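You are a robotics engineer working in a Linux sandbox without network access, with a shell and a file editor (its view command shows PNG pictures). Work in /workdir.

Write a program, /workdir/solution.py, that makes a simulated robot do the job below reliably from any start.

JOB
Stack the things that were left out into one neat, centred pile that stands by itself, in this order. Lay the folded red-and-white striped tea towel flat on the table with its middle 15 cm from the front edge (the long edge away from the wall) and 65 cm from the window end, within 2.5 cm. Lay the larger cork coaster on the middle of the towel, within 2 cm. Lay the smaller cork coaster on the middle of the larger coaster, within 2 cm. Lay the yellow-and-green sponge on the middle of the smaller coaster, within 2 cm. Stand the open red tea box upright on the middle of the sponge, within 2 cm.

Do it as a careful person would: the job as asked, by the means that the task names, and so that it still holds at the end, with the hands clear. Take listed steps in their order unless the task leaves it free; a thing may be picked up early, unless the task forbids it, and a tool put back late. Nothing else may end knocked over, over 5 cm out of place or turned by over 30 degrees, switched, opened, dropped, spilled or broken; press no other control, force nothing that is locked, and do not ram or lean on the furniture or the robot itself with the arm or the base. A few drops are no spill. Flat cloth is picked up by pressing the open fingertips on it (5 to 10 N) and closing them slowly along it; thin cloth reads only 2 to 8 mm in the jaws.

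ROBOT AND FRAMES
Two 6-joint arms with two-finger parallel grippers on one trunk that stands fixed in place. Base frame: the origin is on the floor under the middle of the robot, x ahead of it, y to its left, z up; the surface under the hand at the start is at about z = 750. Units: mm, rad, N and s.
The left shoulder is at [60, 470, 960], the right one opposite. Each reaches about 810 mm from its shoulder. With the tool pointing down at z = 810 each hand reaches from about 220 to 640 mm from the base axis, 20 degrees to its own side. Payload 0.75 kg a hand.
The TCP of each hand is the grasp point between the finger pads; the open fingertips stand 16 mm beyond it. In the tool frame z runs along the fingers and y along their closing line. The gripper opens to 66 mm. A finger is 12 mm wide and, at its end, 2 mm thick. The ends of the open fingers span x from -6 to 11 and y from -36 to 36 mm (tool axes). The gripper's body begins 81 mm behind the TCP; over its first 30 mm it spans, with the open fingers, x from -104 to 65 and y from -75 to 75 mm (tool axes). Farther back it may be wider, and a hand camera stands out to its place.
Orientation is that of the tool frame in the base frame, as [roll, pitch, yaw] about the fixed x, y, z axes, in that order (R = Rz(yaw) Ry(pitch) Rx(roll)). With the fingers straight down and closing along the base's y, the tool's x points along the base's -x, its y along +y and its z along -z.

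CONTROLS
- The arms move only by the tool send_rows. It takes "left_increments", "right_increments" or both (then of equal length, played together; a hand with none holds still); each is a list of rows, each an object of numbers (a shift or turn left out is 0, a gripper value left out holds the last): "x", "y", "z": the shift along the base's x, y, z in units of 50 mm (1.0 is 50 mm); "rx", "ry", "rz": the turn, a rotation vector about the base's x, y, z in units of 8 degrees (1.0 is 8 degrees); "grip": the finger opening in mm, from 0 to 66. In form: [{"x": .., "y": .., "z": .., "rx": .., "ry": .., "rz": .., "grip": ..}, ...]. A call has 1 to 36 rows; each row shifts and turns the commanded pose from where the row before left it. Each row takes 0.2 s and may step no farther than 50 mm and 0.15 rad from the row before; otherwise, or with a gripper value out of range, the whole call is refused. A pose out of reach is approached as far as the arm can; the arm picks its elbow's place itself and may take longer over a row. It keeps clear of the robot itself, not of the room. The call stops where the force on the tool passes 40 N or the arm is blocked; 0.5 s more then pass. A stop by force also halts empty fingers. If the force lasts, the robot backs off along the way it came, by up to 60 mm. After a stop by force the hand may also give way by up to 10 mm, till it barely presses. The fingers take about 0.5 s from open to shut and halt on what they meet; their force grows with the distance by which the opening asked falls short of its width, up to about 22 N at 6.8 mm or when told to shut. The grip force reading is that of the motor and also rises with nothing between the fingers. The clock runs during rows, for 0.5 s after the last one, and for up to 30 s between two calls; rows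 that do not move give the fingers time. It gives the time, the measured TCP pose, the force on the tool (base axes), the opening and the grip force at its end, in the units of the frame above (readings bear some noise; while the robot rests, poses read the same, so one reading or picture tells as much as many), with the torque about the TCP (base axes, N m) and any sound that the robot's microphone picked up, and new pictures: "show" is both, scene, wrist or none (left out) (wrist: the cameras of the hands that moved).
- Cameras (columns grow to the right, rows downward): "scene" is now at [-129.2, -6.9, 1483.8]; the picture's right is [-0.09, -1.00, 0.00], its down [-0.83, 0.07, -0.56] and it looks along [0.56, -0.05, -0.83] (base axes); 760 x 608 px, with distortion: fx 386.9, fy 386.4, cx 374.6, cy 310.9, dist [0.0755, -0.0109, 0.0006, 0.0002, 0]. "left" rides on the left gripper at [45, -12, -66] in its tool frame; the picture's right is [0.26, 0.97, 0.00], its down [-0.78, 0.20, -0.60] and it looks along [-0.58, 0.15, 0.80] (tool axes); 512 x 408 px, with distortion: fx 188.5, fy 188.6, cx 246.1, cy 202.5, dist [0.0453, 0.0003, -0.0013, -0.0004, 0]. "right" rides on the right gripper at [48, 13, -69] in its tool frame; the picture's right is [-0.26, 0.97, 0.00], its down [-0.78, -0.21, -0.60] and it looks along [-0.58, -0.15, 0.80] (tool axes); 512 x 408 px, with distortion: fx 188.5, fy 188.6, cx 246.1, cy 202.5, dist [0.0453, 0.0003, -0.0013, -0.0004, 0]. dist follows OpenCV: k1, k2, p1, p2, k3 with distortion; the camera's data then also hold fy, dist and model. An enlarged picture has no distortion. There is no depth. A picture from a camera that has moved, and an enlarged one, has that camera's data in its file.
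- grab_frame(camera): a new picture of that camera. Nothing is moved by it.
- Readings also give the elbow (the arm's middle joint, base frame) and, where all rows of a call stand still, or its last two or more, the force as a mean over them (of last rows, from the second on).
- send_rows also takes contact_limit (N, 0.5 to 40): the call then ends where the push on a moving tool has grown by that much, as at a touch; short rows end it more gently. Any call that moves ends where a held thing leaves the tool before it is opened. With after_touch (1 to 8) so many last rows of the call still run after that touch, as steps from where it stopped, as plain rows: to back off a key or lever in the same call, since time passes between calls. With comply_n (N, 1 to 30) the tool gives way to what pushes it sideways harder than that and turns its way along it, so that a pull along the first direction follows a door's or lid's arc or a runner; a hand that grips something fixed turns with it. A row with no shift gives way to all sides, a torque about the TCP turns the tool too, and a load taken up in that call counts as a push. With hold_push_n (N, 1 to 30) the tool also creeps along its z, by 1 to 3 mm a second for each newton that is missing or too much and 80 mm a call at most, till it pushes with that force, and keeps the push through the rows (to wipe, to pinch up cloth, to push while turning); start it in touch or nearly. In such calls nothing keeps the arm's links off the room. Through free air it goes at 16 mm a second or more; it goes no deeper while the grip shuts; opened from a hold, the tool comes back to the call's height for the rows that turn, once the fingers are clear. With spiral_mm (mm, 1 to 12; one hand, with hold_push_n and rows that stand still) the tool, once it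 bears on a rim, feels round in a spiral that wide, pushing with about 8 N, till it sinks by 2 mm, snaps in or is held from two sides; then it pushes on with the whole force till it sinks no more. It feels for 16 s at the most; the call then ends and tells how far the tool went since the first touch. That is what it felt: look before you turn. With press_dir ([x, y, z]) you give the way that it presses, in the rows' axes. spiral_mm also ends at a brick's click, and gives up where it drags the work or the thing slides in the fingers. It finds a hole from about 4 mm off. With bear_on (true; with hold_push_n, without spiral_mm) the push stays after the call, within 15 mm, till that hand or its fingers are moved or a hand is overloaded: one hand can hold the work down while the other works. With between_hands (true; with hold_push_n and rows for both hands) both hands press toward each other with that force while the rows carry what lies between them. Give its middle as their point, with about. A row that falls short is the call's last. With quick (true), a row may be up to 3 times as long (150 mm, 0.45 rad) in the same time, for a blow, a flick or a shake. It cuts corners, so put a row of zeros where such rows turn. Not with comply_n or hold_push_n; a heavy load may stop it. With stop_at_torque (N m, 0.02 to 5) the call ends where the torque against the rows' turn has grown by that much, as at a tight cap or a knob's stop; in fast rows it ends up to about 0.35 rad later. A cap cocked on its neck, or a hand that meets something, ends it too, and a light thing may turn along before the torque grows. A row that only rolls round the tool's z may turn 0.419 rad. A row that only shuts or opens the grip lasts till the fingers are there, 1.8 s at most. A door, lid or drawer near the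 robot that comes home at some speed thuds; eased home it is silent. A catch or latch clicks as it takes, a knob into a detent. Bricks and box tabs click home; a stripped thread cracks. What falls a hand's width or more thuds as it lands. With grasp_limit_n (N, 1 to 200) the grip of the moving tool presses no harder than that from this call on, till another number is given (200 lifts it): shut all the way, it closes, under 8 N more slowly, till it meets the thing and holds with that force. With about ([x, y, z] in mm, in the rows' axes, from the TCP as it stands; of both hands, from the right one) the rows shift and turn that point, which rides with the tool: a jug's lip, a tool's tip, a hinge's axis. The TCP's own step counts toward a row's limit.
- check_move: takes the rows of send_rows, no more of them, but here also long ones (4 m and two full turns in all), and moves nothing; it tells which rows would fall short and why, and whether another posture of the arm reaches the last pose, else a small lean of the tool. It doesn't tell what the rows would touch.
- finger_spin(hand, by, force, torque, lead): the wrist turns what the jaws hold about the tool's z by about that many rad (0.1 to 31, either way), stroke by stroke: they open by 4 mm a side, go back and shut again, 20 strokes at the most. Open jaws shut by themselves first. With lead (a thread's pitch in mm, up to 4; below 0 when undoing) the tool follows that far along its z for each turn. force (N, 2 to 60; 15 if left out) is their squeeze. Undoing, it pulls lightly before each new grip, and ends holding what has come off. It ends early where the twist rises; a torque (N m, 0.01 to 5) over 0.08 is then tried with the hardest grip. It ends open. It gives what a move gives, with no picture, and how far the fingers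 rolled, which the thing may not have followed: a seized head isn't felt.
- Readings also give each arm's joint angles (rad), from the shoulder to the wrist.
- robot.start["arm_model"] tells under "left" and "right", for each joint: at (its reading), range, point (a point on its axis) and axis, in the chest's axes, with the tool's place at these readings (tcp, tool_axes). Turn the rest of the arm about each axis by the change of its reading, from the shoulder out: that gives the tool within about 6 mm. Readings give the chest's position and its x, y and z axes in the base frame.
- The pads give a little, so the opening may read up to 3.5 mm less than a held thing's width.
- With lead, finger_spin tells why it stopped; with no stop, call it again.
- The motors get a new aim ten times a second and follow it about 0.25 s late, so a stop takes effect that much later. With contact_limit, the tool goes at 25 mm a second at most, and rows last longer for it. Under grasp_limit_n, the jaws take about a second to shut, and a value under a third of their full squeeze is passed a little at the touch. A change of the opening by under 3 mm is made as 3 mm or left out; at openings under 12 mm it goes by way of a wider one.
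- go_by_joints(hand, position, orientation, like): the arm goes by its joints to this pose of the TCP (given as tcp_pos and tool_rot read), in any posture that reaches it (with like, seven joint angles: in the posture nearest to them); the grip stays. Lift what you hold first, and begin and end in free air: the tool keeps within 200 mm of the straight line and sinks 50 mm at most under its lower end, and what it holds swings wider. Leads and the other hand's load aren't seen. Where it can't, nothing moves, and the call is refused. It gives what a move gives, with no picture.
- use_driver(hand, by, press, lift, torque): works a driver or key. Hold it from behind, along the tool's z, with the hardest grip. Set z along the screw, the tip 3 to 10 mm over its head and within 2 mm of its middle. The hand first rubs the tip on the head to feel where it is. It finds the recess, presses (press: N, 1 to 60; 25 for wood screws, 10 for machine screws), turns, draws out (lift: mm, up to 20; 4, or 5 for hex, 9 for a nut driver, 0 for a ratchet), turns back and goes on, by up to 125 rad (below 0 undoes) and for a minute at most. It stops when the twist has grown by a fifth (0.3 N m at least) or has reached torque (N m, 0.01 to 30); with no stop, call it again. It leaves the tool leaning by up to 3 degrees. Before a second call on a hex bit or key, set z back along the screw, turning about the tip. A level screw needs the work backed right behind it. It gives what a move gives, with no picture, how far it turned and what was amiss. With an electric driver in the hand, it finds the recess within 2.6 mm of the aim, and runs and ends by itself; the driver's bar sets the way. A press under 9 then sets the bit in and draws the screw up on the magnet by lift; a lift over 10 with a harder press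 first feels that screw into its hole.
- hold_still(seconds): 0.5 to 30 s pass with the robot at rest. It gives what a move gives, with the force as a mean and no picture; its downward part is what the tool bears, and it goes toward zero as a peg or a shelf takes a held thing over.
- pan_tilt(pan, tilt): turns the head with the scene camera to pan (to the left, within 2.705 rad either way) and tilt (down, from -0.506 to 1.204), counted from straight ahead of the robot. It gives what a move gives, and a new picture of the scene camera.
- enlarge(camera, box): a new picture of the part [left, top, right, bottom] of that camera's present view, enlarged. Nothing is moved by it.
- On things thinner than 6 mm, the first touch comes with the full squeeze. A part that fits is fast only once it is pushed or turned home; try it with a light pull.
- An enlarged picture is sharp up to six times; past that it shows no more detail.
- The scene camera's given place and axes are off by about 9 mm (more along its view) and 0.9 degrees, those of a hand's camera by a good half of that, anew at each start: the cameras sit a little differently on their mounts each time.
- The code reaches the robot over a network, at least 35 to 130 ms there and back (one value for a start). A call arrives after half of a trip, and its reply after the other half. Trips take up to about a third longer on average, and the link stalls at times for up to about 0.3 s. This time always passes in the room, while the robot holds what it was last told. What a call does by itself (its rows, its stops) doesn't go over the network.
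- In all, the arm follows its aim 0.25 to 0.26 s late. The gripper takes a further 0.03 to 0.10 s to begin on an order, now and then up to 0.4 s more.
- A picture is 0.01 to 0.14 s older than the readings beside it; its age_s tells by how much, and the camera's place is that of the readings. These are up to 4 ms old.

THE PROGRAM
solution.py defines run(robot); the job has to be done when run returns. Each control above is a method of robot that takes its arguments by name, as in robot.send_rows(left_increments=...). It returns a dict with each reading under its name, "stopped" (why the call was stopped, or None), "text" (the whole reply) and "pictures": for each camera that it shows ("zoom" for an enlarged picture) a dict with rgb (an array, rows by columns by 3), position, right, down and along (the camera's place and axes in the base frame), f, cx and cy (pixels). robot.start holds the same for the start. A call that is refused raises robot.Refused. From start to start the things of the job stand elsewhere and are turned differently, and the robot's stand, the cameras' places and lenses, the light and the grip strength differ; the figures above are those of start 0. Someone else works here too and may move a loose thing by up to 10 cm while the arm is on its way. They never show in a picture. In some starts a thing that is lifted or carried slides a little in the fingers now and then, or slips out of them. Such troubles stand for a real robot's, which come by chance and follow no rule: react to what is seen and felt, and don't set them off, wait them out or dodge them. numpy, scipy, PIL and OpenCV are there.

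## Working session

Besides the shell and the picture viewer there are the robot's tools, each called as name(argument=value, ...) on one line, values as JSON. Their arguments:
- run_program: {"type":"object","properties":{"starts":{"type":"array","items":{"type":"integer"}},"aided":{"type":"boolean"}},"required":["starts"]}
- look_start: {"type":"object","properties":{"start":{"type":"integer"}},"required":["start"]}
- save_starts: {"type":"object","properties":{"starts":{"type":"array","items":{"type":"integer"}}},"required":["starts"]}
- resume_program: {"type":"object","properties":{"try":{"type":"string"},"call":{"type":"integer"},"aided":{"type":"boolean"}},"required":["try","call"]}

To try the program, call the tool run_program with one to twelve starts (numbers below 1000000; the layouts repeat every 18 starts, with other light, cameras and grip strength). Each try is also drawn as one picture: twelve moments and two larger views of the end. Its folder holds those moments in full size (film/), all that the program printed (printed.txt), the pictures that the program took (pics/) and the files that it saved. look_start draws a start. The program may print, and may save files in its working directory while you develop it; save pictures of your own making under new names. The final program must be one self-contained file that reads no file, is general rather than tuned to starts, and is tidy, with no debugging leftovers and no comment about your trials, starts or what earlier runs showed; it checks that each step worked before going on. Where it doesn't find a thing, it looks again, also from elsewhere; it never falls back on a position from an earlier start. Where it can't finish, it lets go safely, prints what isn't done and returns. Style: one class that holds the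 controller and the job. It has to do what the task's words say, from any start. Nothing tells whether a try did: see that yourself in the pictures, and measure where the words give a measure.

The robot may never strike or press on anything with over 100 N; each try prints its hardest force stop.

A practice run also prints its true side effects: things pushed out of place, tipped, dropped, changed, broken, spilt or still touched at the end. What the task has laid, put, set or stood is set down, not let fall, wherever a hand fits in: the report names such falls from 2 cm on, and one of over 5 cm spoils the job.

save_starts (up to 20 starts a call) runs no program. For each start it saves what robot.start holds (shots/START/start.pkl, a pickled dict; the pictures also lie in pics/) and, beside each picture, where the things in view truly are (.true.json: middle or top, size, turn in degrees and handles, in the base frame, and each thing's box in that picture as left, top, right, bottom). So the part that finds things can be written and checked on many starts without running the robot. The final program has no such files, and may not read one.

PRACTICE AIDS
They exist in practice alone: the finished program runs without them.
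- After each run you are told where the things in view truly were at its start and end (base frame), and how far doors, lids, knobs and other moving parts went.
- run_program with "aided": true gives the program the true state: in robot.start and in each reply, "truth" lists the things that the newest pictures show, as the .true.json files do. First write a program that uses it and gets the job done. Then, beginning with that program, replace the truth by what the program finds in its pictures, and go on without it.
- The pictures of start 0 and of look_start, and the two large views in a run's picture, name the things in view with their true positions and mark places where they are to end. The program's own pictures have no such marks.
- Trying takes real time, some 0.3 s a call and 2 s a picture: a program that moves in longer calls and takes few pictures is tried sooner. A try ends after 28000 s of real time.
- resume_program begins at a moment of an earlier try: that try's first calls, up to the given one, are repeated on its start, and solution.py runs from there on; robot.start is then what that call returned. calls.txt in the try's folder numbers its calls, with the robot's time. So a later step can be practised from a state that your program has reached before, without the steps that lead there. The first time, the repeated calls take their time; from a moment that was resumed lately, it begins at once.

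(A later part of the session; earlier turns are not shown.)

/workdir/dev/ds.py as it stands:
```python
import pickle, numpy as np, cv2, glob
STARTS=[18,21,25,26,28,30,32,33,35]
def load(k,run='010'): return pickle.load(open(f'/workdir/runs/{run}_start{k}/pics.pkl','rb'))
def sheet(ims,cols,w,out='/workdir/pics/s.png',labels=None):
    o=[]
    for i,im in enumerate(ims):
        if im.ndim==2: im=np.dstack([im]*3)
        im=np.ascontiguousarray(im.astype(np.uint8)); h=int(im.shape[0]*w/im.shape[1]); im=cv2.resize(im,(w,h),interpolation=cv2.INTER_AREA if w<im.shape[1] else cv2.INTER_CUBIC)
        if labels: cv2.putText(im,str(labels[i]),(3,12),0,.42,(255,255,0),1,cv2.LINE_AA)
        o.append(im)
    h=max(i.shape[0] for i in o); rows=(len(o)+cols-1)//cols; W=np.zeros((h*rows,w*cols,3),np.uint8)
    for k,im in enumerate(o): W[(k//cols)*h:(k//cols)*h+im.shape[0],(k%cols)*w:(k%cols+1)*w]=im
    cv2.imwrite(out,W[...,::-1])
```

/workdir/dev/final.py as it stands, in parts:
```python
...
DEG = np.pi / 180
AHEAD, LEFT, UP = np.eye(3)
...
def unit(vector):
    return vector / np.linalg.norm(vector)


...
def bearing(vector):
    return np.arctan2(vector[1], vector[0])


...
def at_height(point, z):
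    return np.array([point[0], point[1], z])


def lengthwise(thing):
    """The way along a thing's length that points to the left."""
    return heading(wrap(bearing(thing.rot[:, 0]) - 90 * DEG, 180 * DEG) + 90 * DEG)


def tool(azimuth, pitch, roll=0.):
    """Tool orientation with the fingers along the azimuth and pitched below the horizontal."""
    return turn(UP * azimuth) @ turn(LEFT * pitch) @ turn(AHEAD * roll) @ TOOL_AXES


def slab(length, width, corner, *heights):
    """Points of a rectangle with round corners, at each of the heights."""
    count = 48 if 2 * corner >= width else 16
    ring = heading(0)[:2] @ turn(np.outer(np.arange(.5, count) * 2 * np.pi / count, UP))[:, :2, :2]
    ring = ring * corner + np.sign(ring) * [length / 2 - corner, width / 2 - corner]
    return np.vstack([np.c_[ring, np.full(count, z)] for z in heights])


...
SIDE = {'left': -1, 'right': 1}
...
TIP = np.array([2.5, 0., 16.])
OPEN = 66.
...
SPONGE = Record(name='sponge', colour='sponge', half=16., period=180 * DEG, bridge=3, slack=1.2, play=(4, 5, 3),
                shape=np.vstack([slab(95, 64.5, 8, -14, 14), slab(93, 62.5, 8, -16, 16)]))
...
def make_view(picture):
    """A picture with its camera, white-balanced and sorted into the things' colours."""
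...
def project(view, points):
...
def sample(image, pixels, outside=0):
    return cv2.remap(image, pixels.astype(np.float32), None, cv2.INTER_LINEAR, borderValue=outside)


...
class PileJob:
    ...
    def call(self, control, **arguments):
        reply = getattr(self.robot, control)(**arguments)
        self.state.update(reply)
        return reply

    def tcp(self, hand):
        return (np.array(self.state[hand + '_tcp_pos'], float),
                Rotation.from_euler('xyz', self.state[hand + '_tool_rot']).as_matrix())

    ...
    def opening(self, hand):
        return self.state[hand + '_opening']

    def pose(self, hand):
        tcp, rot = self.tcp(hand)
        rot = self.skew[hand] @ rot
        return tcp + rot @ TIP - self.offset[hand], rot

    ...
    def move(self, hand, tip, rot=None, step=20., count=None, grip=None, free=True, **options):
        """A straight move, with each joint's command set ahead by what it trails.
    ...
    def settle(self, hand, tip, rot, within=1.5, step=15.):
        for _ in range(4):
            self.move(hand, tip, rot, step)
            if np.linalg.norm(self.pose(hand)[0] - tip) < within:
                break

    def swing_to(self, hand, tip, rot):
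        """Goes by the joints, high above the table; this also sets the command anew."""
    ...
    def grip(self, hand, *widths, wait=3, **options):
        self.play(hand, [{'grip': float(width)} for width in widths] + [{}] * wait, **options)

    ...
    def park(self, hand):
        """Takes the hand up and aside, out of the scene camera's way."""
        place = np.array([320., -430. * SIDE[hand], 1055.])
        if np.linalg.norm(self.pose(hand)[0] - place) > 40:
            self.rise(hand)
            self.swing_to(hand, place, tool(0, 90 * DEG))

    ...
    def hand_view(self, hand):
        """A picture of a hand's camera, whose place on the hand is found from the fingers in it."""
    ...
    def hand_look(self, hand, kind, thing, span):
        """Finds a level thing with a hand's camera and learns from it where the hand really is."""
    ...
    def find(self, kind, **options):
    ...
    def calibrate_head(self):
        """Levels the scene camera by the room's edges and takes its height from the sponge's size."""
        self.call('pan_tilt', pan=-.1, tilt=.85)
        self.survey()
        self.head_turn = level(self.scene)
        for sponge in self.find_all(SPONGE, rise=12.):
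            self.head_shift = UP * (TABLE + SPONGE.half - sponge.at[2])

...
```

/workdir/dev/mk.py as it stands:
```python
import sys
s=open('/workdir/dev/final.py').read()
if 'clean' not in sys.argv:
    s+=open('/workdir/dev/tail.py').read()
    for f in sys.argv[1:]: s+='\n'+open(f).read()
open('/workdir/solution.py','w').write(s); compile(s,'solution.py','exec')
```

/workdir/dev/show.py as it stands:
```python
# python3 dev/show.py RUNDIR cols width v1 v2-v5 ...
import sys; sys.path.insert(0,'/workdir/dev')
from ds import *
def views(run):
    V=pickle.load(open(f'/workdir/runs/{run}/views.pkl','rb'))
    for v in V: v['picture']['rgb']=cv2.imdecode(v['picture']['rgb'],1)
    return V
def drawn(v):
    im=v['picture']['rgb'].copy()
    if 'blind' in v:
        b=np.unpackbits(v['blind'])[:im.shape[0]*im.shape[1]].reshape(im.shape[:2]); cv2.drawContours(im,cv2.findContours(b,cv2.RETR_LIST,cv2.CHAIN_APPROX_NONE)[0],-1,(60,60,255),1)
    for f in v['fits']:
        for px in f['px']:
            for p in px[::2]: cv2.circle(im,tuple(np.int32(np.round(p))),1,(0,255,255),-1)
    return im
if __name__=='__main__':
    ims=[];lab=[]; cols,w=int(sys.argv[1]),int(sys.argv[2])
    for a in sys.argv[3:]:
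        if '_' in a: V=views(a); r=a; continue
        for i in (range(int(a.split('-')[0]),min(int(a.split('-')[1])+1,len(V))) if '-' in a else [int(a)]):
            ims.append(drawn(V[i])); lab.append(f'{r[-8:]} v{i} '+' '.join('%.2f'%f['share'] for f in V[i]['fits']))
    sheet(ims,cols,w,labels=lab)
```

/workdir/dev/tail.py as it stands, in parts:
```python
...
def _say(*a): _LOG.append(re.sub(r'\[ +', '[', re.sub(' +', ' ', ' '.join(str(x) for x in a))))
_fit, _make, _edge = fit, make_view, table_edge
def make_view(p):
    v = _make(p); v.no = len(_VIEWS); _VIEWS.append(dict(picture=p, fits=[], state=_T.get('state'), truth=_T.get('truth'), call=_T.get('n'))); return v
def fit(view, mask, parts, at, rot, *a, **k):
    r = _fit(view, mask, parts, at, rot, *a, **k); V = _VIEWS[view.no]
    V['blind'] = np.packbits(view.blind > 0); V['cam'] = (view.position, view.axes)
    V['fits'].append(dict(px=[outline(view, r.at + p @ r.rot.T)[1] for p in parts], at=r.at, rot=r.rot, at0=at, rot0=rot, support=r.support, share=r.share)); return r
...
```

```bash
cd /workdir; python3 dev/show.py 4 400 014_start7 28 29 31 32 014_start11 31 32 47 48; awk '/== take_sponge/{n++} n==2' runs/014_start11/log.txt | grep -E "measure sponge|grip l|watch" | cut -c1-130; grep -iE "sponge" shots/0/pics/*scene*.true.json | head -3; python3 -c "
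import json,glob
for f in glob.glob('/workdir/shots/*/pics/*scene*true.json')[:1]:
    d=json.load(open(f)); d=d if isinstance(d,list) else d.get('things',d); print([t for t in d if 'sponge' in t['name']])"
```

```text
 #136 grip l [590.9 209.2 941.8] F [-24. 13. -7.] op 66.0 0.1 [27 36 57 -1 68 -63]
 #148 grip l [600.2 204.1 767.4] F [11. -7. 7.] op 52.3 2.8 [26 68 28 2 80 -68]
 v46 measure sponge exp [361.9 45.7 816.7] <[358.8 41.9 815.6] yaw 90 tilt 1.7 sup 1.00 sh 0.65> TRUE [371.0, 35.0, 814.0] yaw Non
 watch <[2. -6.6 1.8] yaw -1 tilt 172.3>
 v47 measure sponge exp [361.9 45.3 802.9] <[361.8 45.3 803. ] yaw 89 tilt 0.9 sup 1.00 sh 0.64> TRUE [374.0, 38.0, 801.0] yaw Non
 watch <[1.9 -6.8 1.7] yaw 0 tilt 173.0>
 #159 grip l [368.5 44.4 793.6] F [-3. 6. 4.] op 66.0 0.1 [54 45 70 -2 63 -39]
 v48 measure sponge exp [366.1 49.5 795.3] <[373.7 45.7 795.4] yaw 95 tilt 2.0 sup 0.83 sh 0.56> TRUE [380.0, 38.0, 803.0] yaw Non
 #164 grip l [371. 43.7 797.5] F [-3. 6. 4.] op 52.8 2.1 [53 46 66 1 67 -41]
 #165 grip l [370.9 43.7 797. ] F [-4. 5. 3.] op 66.0 0.1 [53 46 66 1 67 -41]
 v49 measure sponge exp [366.1 49.5 795.3] <[372.1 45.3 795.5] yaw 93 tilt 2.0 sup 0.88 sh 0.61> TRUE [379.0, 37.0, 801.0] yaw Non
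 v50 measure sponge exp [361. 47.2 794.2] <[380.3 45.6 794.4] yaw 95 tilt 0.0 sup 1.00 sh 1.00> TRUE [391.0, 38.0, 795.0] yaw None
 watch <[9. -26. 14.6] yaw 179 tilt 152.3>
 watch <[8.4 -25. 14.4] yaw -170 tilt 140.8>
 watch <[6.4 -23.6 15.8] yaw -175 tilt 144.4>
 watch <[7. -24.9 15.3] yaw -176 tilt 145.0>
{"time_s": 0.0, "things": [{"name": "folded tea towel", "centre": [289.0, 324.0, 758.0], "size": [158.0, 164.0, 17.0], "yaw": 66.0, "tilt": 0, "foot_top_z": [750.0, 767.0], "box": [141, 316, 252, 394]}, {"name": "table", "top": [580.0, 150.0, 750.0], "size": [1440.0, 700.0], "yaw": -90.0}, {"name": "coaster", "centre": [500.0, -100.0, 848.0], "size": [100.0, 100.0, 6.0], "yaw": -90.0, "tilt": 0, "foot_top_z": [845.0, 851.0], "box": [371, 221, 415, 255]}, {"name": "coaster", "centre": [550.0, 70.0, 853.0], "size": [100.0, 100.0, 6.0], "yaw": -90.0, "tilt": 0, "foot_top_z": [850.0, 856.0], "box": [294, 210, 338, 243]}, {"name": "sponge", "centre": [575.0, 260.0, 766.0], "corners": [[605.0, 215.0, 753.0], [605.0, 305.0, 753.0], [545.0, 305.0, 753.0], [545.0, 215.0, 779.0]], "top_z": 782.0, "box": [220, 234, 265, 264]}, {"name": "tea box", "centre": [395.0, -156.0, 789.0], "size": [140.0, 66.0, 78.0], "yaw": -90.0, "tilt": 0, "foot_top_z": [750.0, 828.0], "box": [390, 266, 456, 312]}, {"name": "mug", "centre": [510.0, -82.0, 797.0], "size": [116.0, 78.0, 95.0], "yaw": 90.0, "tilt": 0, "foot_top_z": [750.0, 845.0], "handles": [[510.0, -28.0, 805.0]], "box": [360, 239, 408, 275]}, {"name": "milk jug", "centre": [568.0, 70.0, 800.0], "size": [115.0, 75.0, 100.0], "yaw": 0.0, "tilt": 0, "foot_top_z": [750.0, 850.0], "handles": [[621.0, 70.0, 814.0]], "box": [304, 236, 336, 264]}, {"name": "mug", "centre": [520.0, 445.0, 797.0], "size": [116.0, 78.0, 95.0], "yaw": 110.0, "tilt":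 0, "foot_top_z": [750.0, 845.0], "handles": [[502.0, 495.0, 805.0]], "box": [120, 232, 187, 285]}, {"name": "green ice cream ball", "centre": [581.0, -188.0, 779.0], "size": [24.0, 24.0, 24.0], "yaw": -50.0, "tilt": 1, "foot_top_z": [767.0, 791.0], "box": [419, 227, 428, 235]}, {"name": "blue ice cream ball", "centre": [563.0, -220.0, 779.0], "size": [24.0, 24.0, 24.0], "yaw": -10.0, "tilt": 1, "foot_top_z": [767.0, 791.0], "box": [432, 231, 441, 236]}, {"name": "blue ice cream ball", "centre": [580.0, -208.0, 767.0], "size": [24.0, 24.0, 24.0], "yaw": 110.0, "tilt": 0, "foot_top_z": [755.0, 779.0], "box": [427, 230, 435, 235]}, {"name": "green ice cream ball", "centre": [578.0, -233.0, 767.0], "size": [24.0, 24.0, 24.0], "yaw": 150.0, "tilt": 1, "foot_top_z": [755.0, 779.0], "box": [436, 229, 445, 235]}, {"name": "green ice cream ball", "centre": [618.0, -188.0, 779.0], "size": [24.0, 24.0, 24.0], "yaw": -90.0, "tilt": 1, "foot_top_z": [767.0, 791.0]}, {"name": "small bowl", "centre": [600.0, -220.0, 773.0], "size": [116.0, 116.0, 47.0], "yaw": -90.0, "tilt": 0, "foot_top_z": [750.0, 797.0], "box": [417, 204, 458, 243]}, {"name": "green ice cream ball", "centre": [600.0, -220.0, 767.0], "size": [24.0, 24.0, 24.0], "yaw": -90.0, "tilt": 0, "foot_top_z": [755.0, 779.0], "box": [429, 224, 438, 231]}]}
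[{'name': 'sponge', 'centre': [616.0, 193.0, 766.0], 'corners': [[646.0, 148.0, 753.0], [646.0, 238.0, 753.0], [586.0, 238.0, 753.0], [586.0, 148.0, 779.0]], 'top_z': 782.0, 'box': [244, 269, 285, 297]}]
```

View /workdir/pics/s.png

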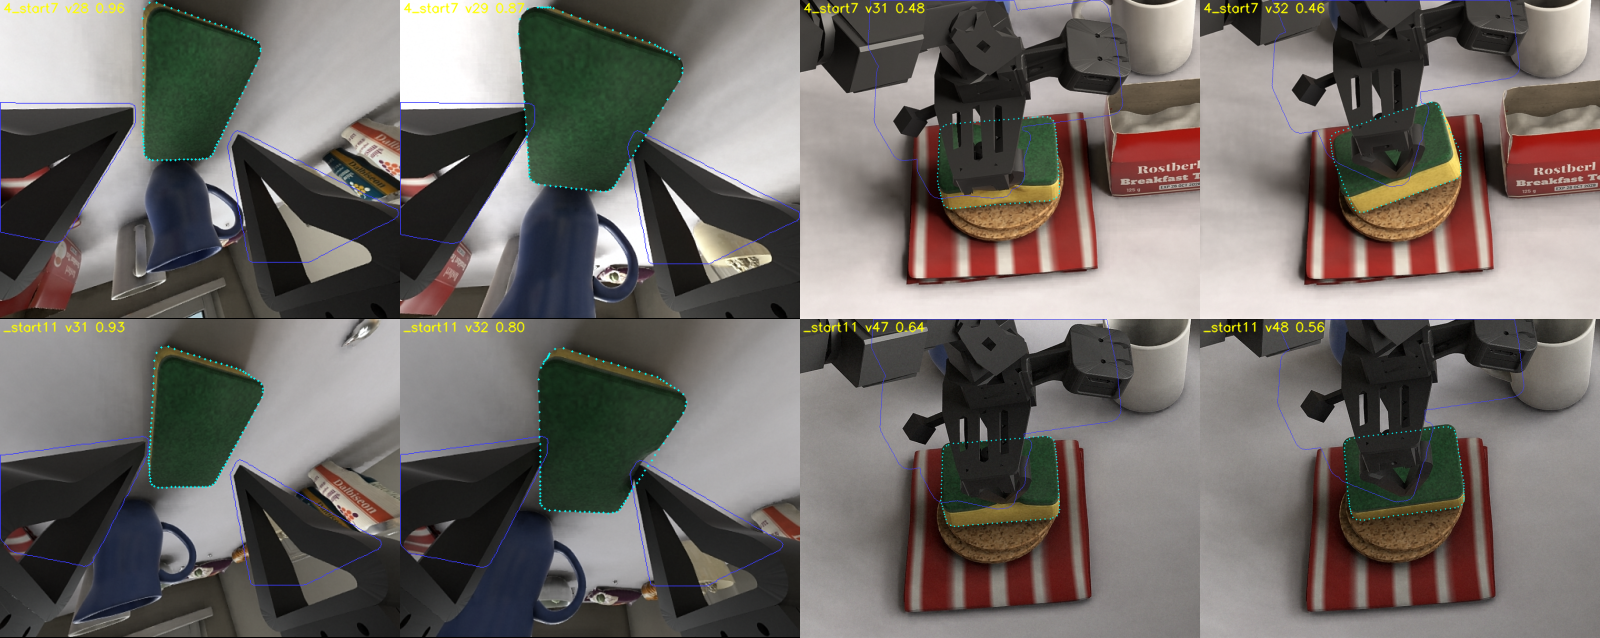

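```bash
cd /workdir
cat > dev/x1.py <<'EOF'
def sp(job):
    r=job.call('grab_frame',camera='scene'); t=[t for t in r['truth'] if t['name']=='sponge']
    if not t: return 'unseen'
    c=np.array(t[0]['corners']); n=unit(np.cross(c[1]-c[0],c[2]-c[1])); return '%s yaw %.0f tilt %.0f'%(t[0]['centre'],bearing(c[1]-c[0])/DEG,np.arccos(abs(n[2]))/DEG)
def EXPERIMENT(job):
    self=job
    for hand in SIDE: self.park(hand)
    self.calibrate_head()
    for s,depth,close in ((30,20,44),(30,20,38),(33,24,42),(26,20,32),(30,14,40),(30,24,48)):
        sponge=self.find(SPONGE); a=lengthwise(sponge); b=-np.cross(a,UP)
        inward=-unit(a+b); rot=tool(bearing(inward),76*DEG); M=sponge.at+48*a+33*b-s/2*(a+b)+16*UP
        _say('## s',s,'depth',depth,'close',close,'before',sp(job))
        self.swing_to('left',M+150*UP,rot)
        if self.opening('left')<65: self.grip('left',50,OPEN)
        for up,span in ((50,42.),(12,14.)):
            self.settle('left',M+up*UP,rot,span/4); self.hand_look('left',SPONGE,sponge,span)
        self.settle('left',M-depth*UP,rot,2.,step=6.)
        _say('## in',sp(job))
        r=self.call('send_rows',left_increments=[{'grip':float(close)},{},{},{}])
        if r['stopped']: self.aim['left']=self.tcp('left')
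        _say('## closed',self.opening('left'),self.state['left_grasp_force'],sp(job)); self.hand_view('left')
        tip,rot=self.pose('left')
        try:
            self.move('left',tip+45*UP,rot,step=10.,free=False); self.move('left',tip+45*UP-60*AHEAD,rot,step=15.,free=False); self.move('left',tip+45*UP,rot,step=15.,free=False)
            _say('## up',self.opening('left'),self.state['left_grasp_force'],sp(job)); self.hand_view('left')
            self.move('left',tip,rot,step=8.,free=False)
        except RuntimeError: pass
        _say('## down',sp(job))
        self.call('send_rows',left_increments=[{'grip':66.},{},{},{}])
        self.move('left',tip+45*UP,rot,step=6.,free=False)
        _say('## left',sp(job)); self.park('left')
EOF
python3 dev/mk.py dev/x1.py
```

```text
(no output)
```

run_program(starts=[7], aided=true)

```text
start 7: the program ran to its end; ended at 167 s after 148 calls; force stops 0; side effects: sponge tipped; picture: runs/015_start7/film.png
truly, at the start (base frame, mm): folded tea towel middle [370.0, 250.0, 758.0], turned -90.0 degrees; table top [630.0, 150.0, 750.0], turned -90.0 degrees; coaster middle [550.0, -100.0, 848.0], turned -90.0 degrees; coaster middle [600.0, 70.0, 853.0], turned -90.0 degrees; sponge middle [593.0, 177.0, 766.0]; tea box middle [421.0, -113.0, 789.0], turned -90.0 degrees; mug middle [560.0, -82.0, 797.0], turned 90.0 degrees; milk jug middle [618.0, 70.0, 800.0], turned 0.0 degrees; blue ice cream ball middle [613.0, -220.0, 779.0], turned -10.0 degrees; green ice cream ball middle [631.0, -188.0, 779.0], turned -50.0 degrees; mug middle [570.0, 445.0, 797.0], turned 110.0 degrees; blue ice cream ball middle [630.0, -208.0, 767.0], turned 110.0 degrees; small bowl middle [650.0, -220.0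, 773.0], turned -90.0 degrees; green ice cream ball middle [650.0, -220.0, 767.0], turned -90.0 degrees; green ice cream ball middle [668.0, -188.0, 779.0], turned -90.0 degrees; green ice cream ball middle [649.0, -245.0, 767.0], turned -50.0 degrees
truly, at the end (base frame, mm): folded tea towel middle [370.0, 250.0, 758.0], turned -90.0 degrees; coaster middle [550.0, -100.0, 848.0], turned -90.0 degrees; coaster middle [600.0, 70.0, 853.0], turned -90.0 degrees; sponge middle [594.0, 159.0, 783.0]; tea box middle [421.0, -113.0, 789.0], turned -90.0 degrees; milk jug middle [618.0, 70.0, 800.0], turned 0.0 degrees; crumpled foil lid middle [751.0, 282.0, 753.0], turned -38.0 degrees; opened yoghurt bottle middle [715.0, 350.0, 799.0], turned 80.0 degrees; mug middle [570.0, 445.0, 797.0], turned 110.0 degrees; mug middle [560.0, -82.0, 797.0], turned 90.0 degrees; white yoghurt bottle middle [876.0, 159.0, 799.0], turned 110.0 degrees; foil lid of the white yoghurt bottle middle [879.0, 160.0, 846.0]; round glass middle [852.0, 41.0, 796.0], turned -90.0 degrees; round glass middle [710.0, 480.0, 796.0], turned -90.0 degrees; dark blue yoghurt bottle middle [906.0, 102.0, 799.0], turned 99.0 degrees; foil lid of the dark blue yoghurt bottle middle [909.0, 102.0, 846.0]
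truly, parts that move: window handle turns from 0 (shut) to 90 (open) degrees: 0 at the start, 0 to 0 on the way, 0 at the end
+up*UP,rot,span/4); self.hand_look('left',SPONGE,sponge,span)
                                            ~~~~~~~~~~~~~~^^^^^^^^^^^^^^^^^^^^^^^^^^^
  File "solution.py", line 882, in g
    try: r = f(self, *a, **k)
             ~^^^^^^^^^^^^^^^
  File "solution.py", line 538, in hand_look
    raise RuntimeError('the %s is not where it was' % kind.name)
RuntimeError: the sponge is not where it was
```

```bash
cd /workdir; d=$(ls -d runs/* | tail -1); echo $d; grep -E "^##|STOP|!!" $d/log.txt | cut -c1-110
```

```text
runs/015_start7
## s 30 depth 20 close 44 before [593.0, 177.0, 766.0] yaw 90 tilt 0
## in [593.0, 177.0, 766.0] yaw 90 tilt 0
## closed 43.9 1.4 [593.0, 179.0, 767.0] yaw 91 tilt 15
## up 43.9 1.1 [588.0, 181.0, 794.0] yaw 176 tilt 28
## down [592.0, 179.0, 766.0] yaw 90 tilt 23
## left [591.0, 179.0, 766.0] yaw 89 tilt 0
## s 30 depth 20 close 38 before [591.0, 179.0, 766.0] yaw 89 tilt 0
## in [591.0, 179.0, 766.0] yaw 89 tilt 0
## closed 36.9 2.8 [590.0, 180.0, 767.0] yaw -179 tilt 1
## up 36.9 2.5 [590.0, 179.0, 808.0] yaw -178 tilt 3
## down [589.0, 180.0, 767.0] yaw -179 tilt 2
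## left [590.0, 179.0, 766.0] yaw 89 tilt 0
## s 33 depth 24 close 42 before [590.0, 179.0, 766.0] yaw 89 tilt 0
## in [590.0, 179.0, 766.0] yaw 89 tilt 0
## closed 40.6 2.5 [591.0, 177.0, 768.0] yaw 179 tilt 21
## up 40.6 2.6 [589.0, 178.0, 811.0] yaw 178 tilt 20
## down [590.0, 177.0, 768.0] yaw 178 tilt 25
## left [590.0, 177.0, 766.0] yaw 177 tilt 27
## s 26 depth 20 close 32 before [590.0, 177.0, 766.0] yaw 177 tilt 27
## in [590.0, 177.0, 766.0] yaw 177 tilt 27
## closed 32.0 1.5 [592.0, 174.0, 767.0] yaw 178 tilt 0
## up 31.7 0.0 [569.0, 178.0, 785.0] yaw 157 tilt 44
## down [572.0, 179.0, 774.0] yaw 156 tilt 19
## left [618.0, 156.0, 766.0] yaw 177 tilt 8
## s 30 depth 14 close 40 before [618.0, 156.0, 766.0] yaw 177 tilt 8
## in [618.0, 156.0, 766.0] yaw 177 tilt 8
## closed 40.3 1.9 [617.0, 155.0, 766.0] yaw 89 tilt 19
## up 39.5 0.0 [593.0, 157.0, 783.0] yaw 89 tilt 37
## down [596.0, 156.0, 775.0] yaw 86 tilt 21
## left [589.0, 154.0, 784.0] yaw 97 tilt 36
## s 30 depth 24 close 48 before [594.0, 159.0, 783.0] yaw 106 tilt 50
!! hand_look RuntimeError('the sponge is not where it was')
```

```bash
cd /workdir; grep -nE "^ v[0-9]+ look" runs/015_start7/log.txt | cut -c1-20 | tr '\n' ' '; python3 dev/show.py 4 400 015_start7 6-8 12-14 19 20
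```

```text
9: v5 look sponge of 11: v6 look sponge o 30: v11 look sponge  32: v12 look sponge  51: v17 look sponge  53: v18 look sponge  74: v23 look sponge  77: v24 look sponge  96: v29 look sponge  98: v30 look sponge  117: v35 look sponge 
```

View /workdir/pics/s.png

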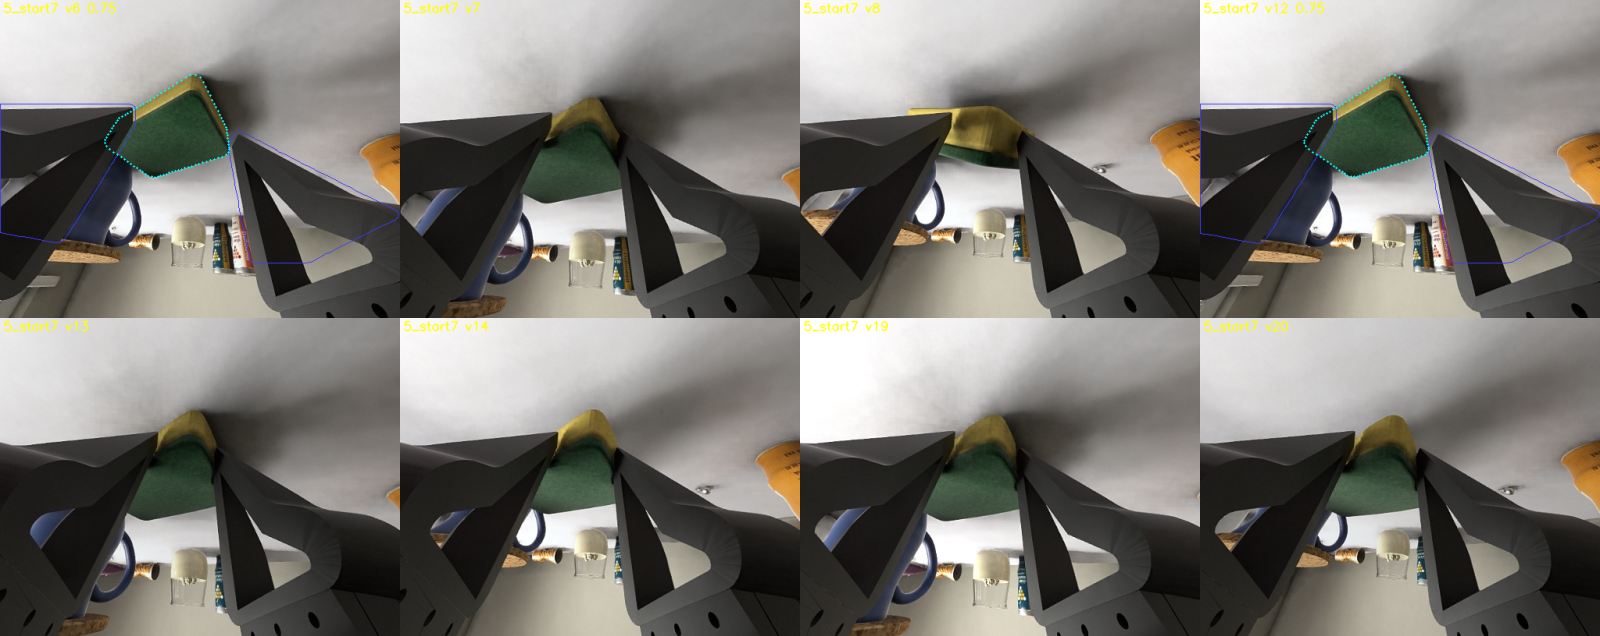

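```bash
cd /workdir
cat > dev/t7.py <<'EOF'
import sys,time,json; sys.path.insert(0,'/workdir/dev')
from ds import *; from final import *; import show
np.set_printoptions(precision=1,suppress=True,linewidth=200)
def crowding(view,tip,rot):
    points=tip+(np.vstack([slab(24,30,5,z)+LEFT*s*w for z,w in ((-30,45),(-60,55),(-81,60)) for s in (1,-1)]+[slab(30,30,5,-55,-80)+50*AHEAD])-TIP)@rot.T
    busy=np.abs(cv2.Laplacian(cv2.GaussianBlur(view.rgb,(0,0),1.5),-1)).sum(2)
    flat=cv2.dilate((view.colours['sponge']|view.colours['red']).astype(np.uint8),np.ones((13,13)))
    return sample(cv2.blur(np.minimum(busy,.03)*(1-flat),(9,9)),project(view,points)).mean(), points
for r in sorted(glob.glob('/workdir/runs/01[234]_*')):
    r=r.split('/')[-1]; V=show.views(r)[3]; v=make_view(V['picture']); v.position,v.axes=V['cam']; T=V['truth']
    x0=[t for t in T if t['name']=='table'][0]['top'][0]-380; c=np.array([t for t in T if t['name']=='sponge'][0]['centre']); c2=show.views(r)[2]['fits'][0]['at']; c2=at_height(c2,766); out=[]
    for a in (LEFT,-LEFT):
        b=-AHEAD; rot=tool(bearing(-a-b),76*DEG); d=48*a+33*b-18*(a+b)-8*UP; s,pts=crowding(v,c2+d,rot); pts=pts-c2+c
        out+=['%.1f'%(s*1000),'(%d)'%min(np.linalg.norm(pts[:,:2]-o,axis=1).min()-39 for o in ([x0+320,445],[x0+350,70]))]
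    print(r[4:],(c-[x0,0,0])[:2],*out)
EOF
python3 dev/t7.py
```

```text
Traceback (most recent call last):
  File "/workdir/dev/t7.py", line 13, in <module>
    b=-AHEAD; rot=tool(bearing(-a-b),76*DEG); d=48*a+33*b-18*(a+b)-8*UP; s,pts=crowding(v,c2+d,rot); pts=pts-c2+c
                                                                               ~~~~~~~~^^^^^^^^^^^^
  File "/workdir/dev/t7.py", line 8, in crowding
    return sample(cv2.blur(np.minimum(busy,.03)*(1-flat),(9,9)),project(view,points)).mean(), points
           ~~~~~~^^^^^^^^^^^^^^^^^^^^^^^^^^^^^^^^^^^^^^^^^^^^^^^^^^^^^^^^^^^^^^^^^^^^
  File "/workdir/dev/final.py", line 225, in sample
    return cv2.remap(image, pixels.astype(np.float32), None, cv2.INTER_LINEAR, borderValue=outside)
           ~~~~~~~~~^^^^^^^^^^^^^^^^^^^^^^^^^^^^^^^^^^^^^^^^^^^^^^^^^^^^^^^^^^^^^^^^^^^^^^^^^^^^^^^
cv2.error: OpenCV(4.12.0) /io/opencv/modules/imgproc/src/imgwarp.cpp:1821: error: (-215:Assertion failed) ((map1.type() == CV_32FC2 || map1.type() == CV_16SC2) && map2.empty()) || (map1.type() == CV_32FC1 && map2.type() == CV_32FC1) in function 'remap'
```

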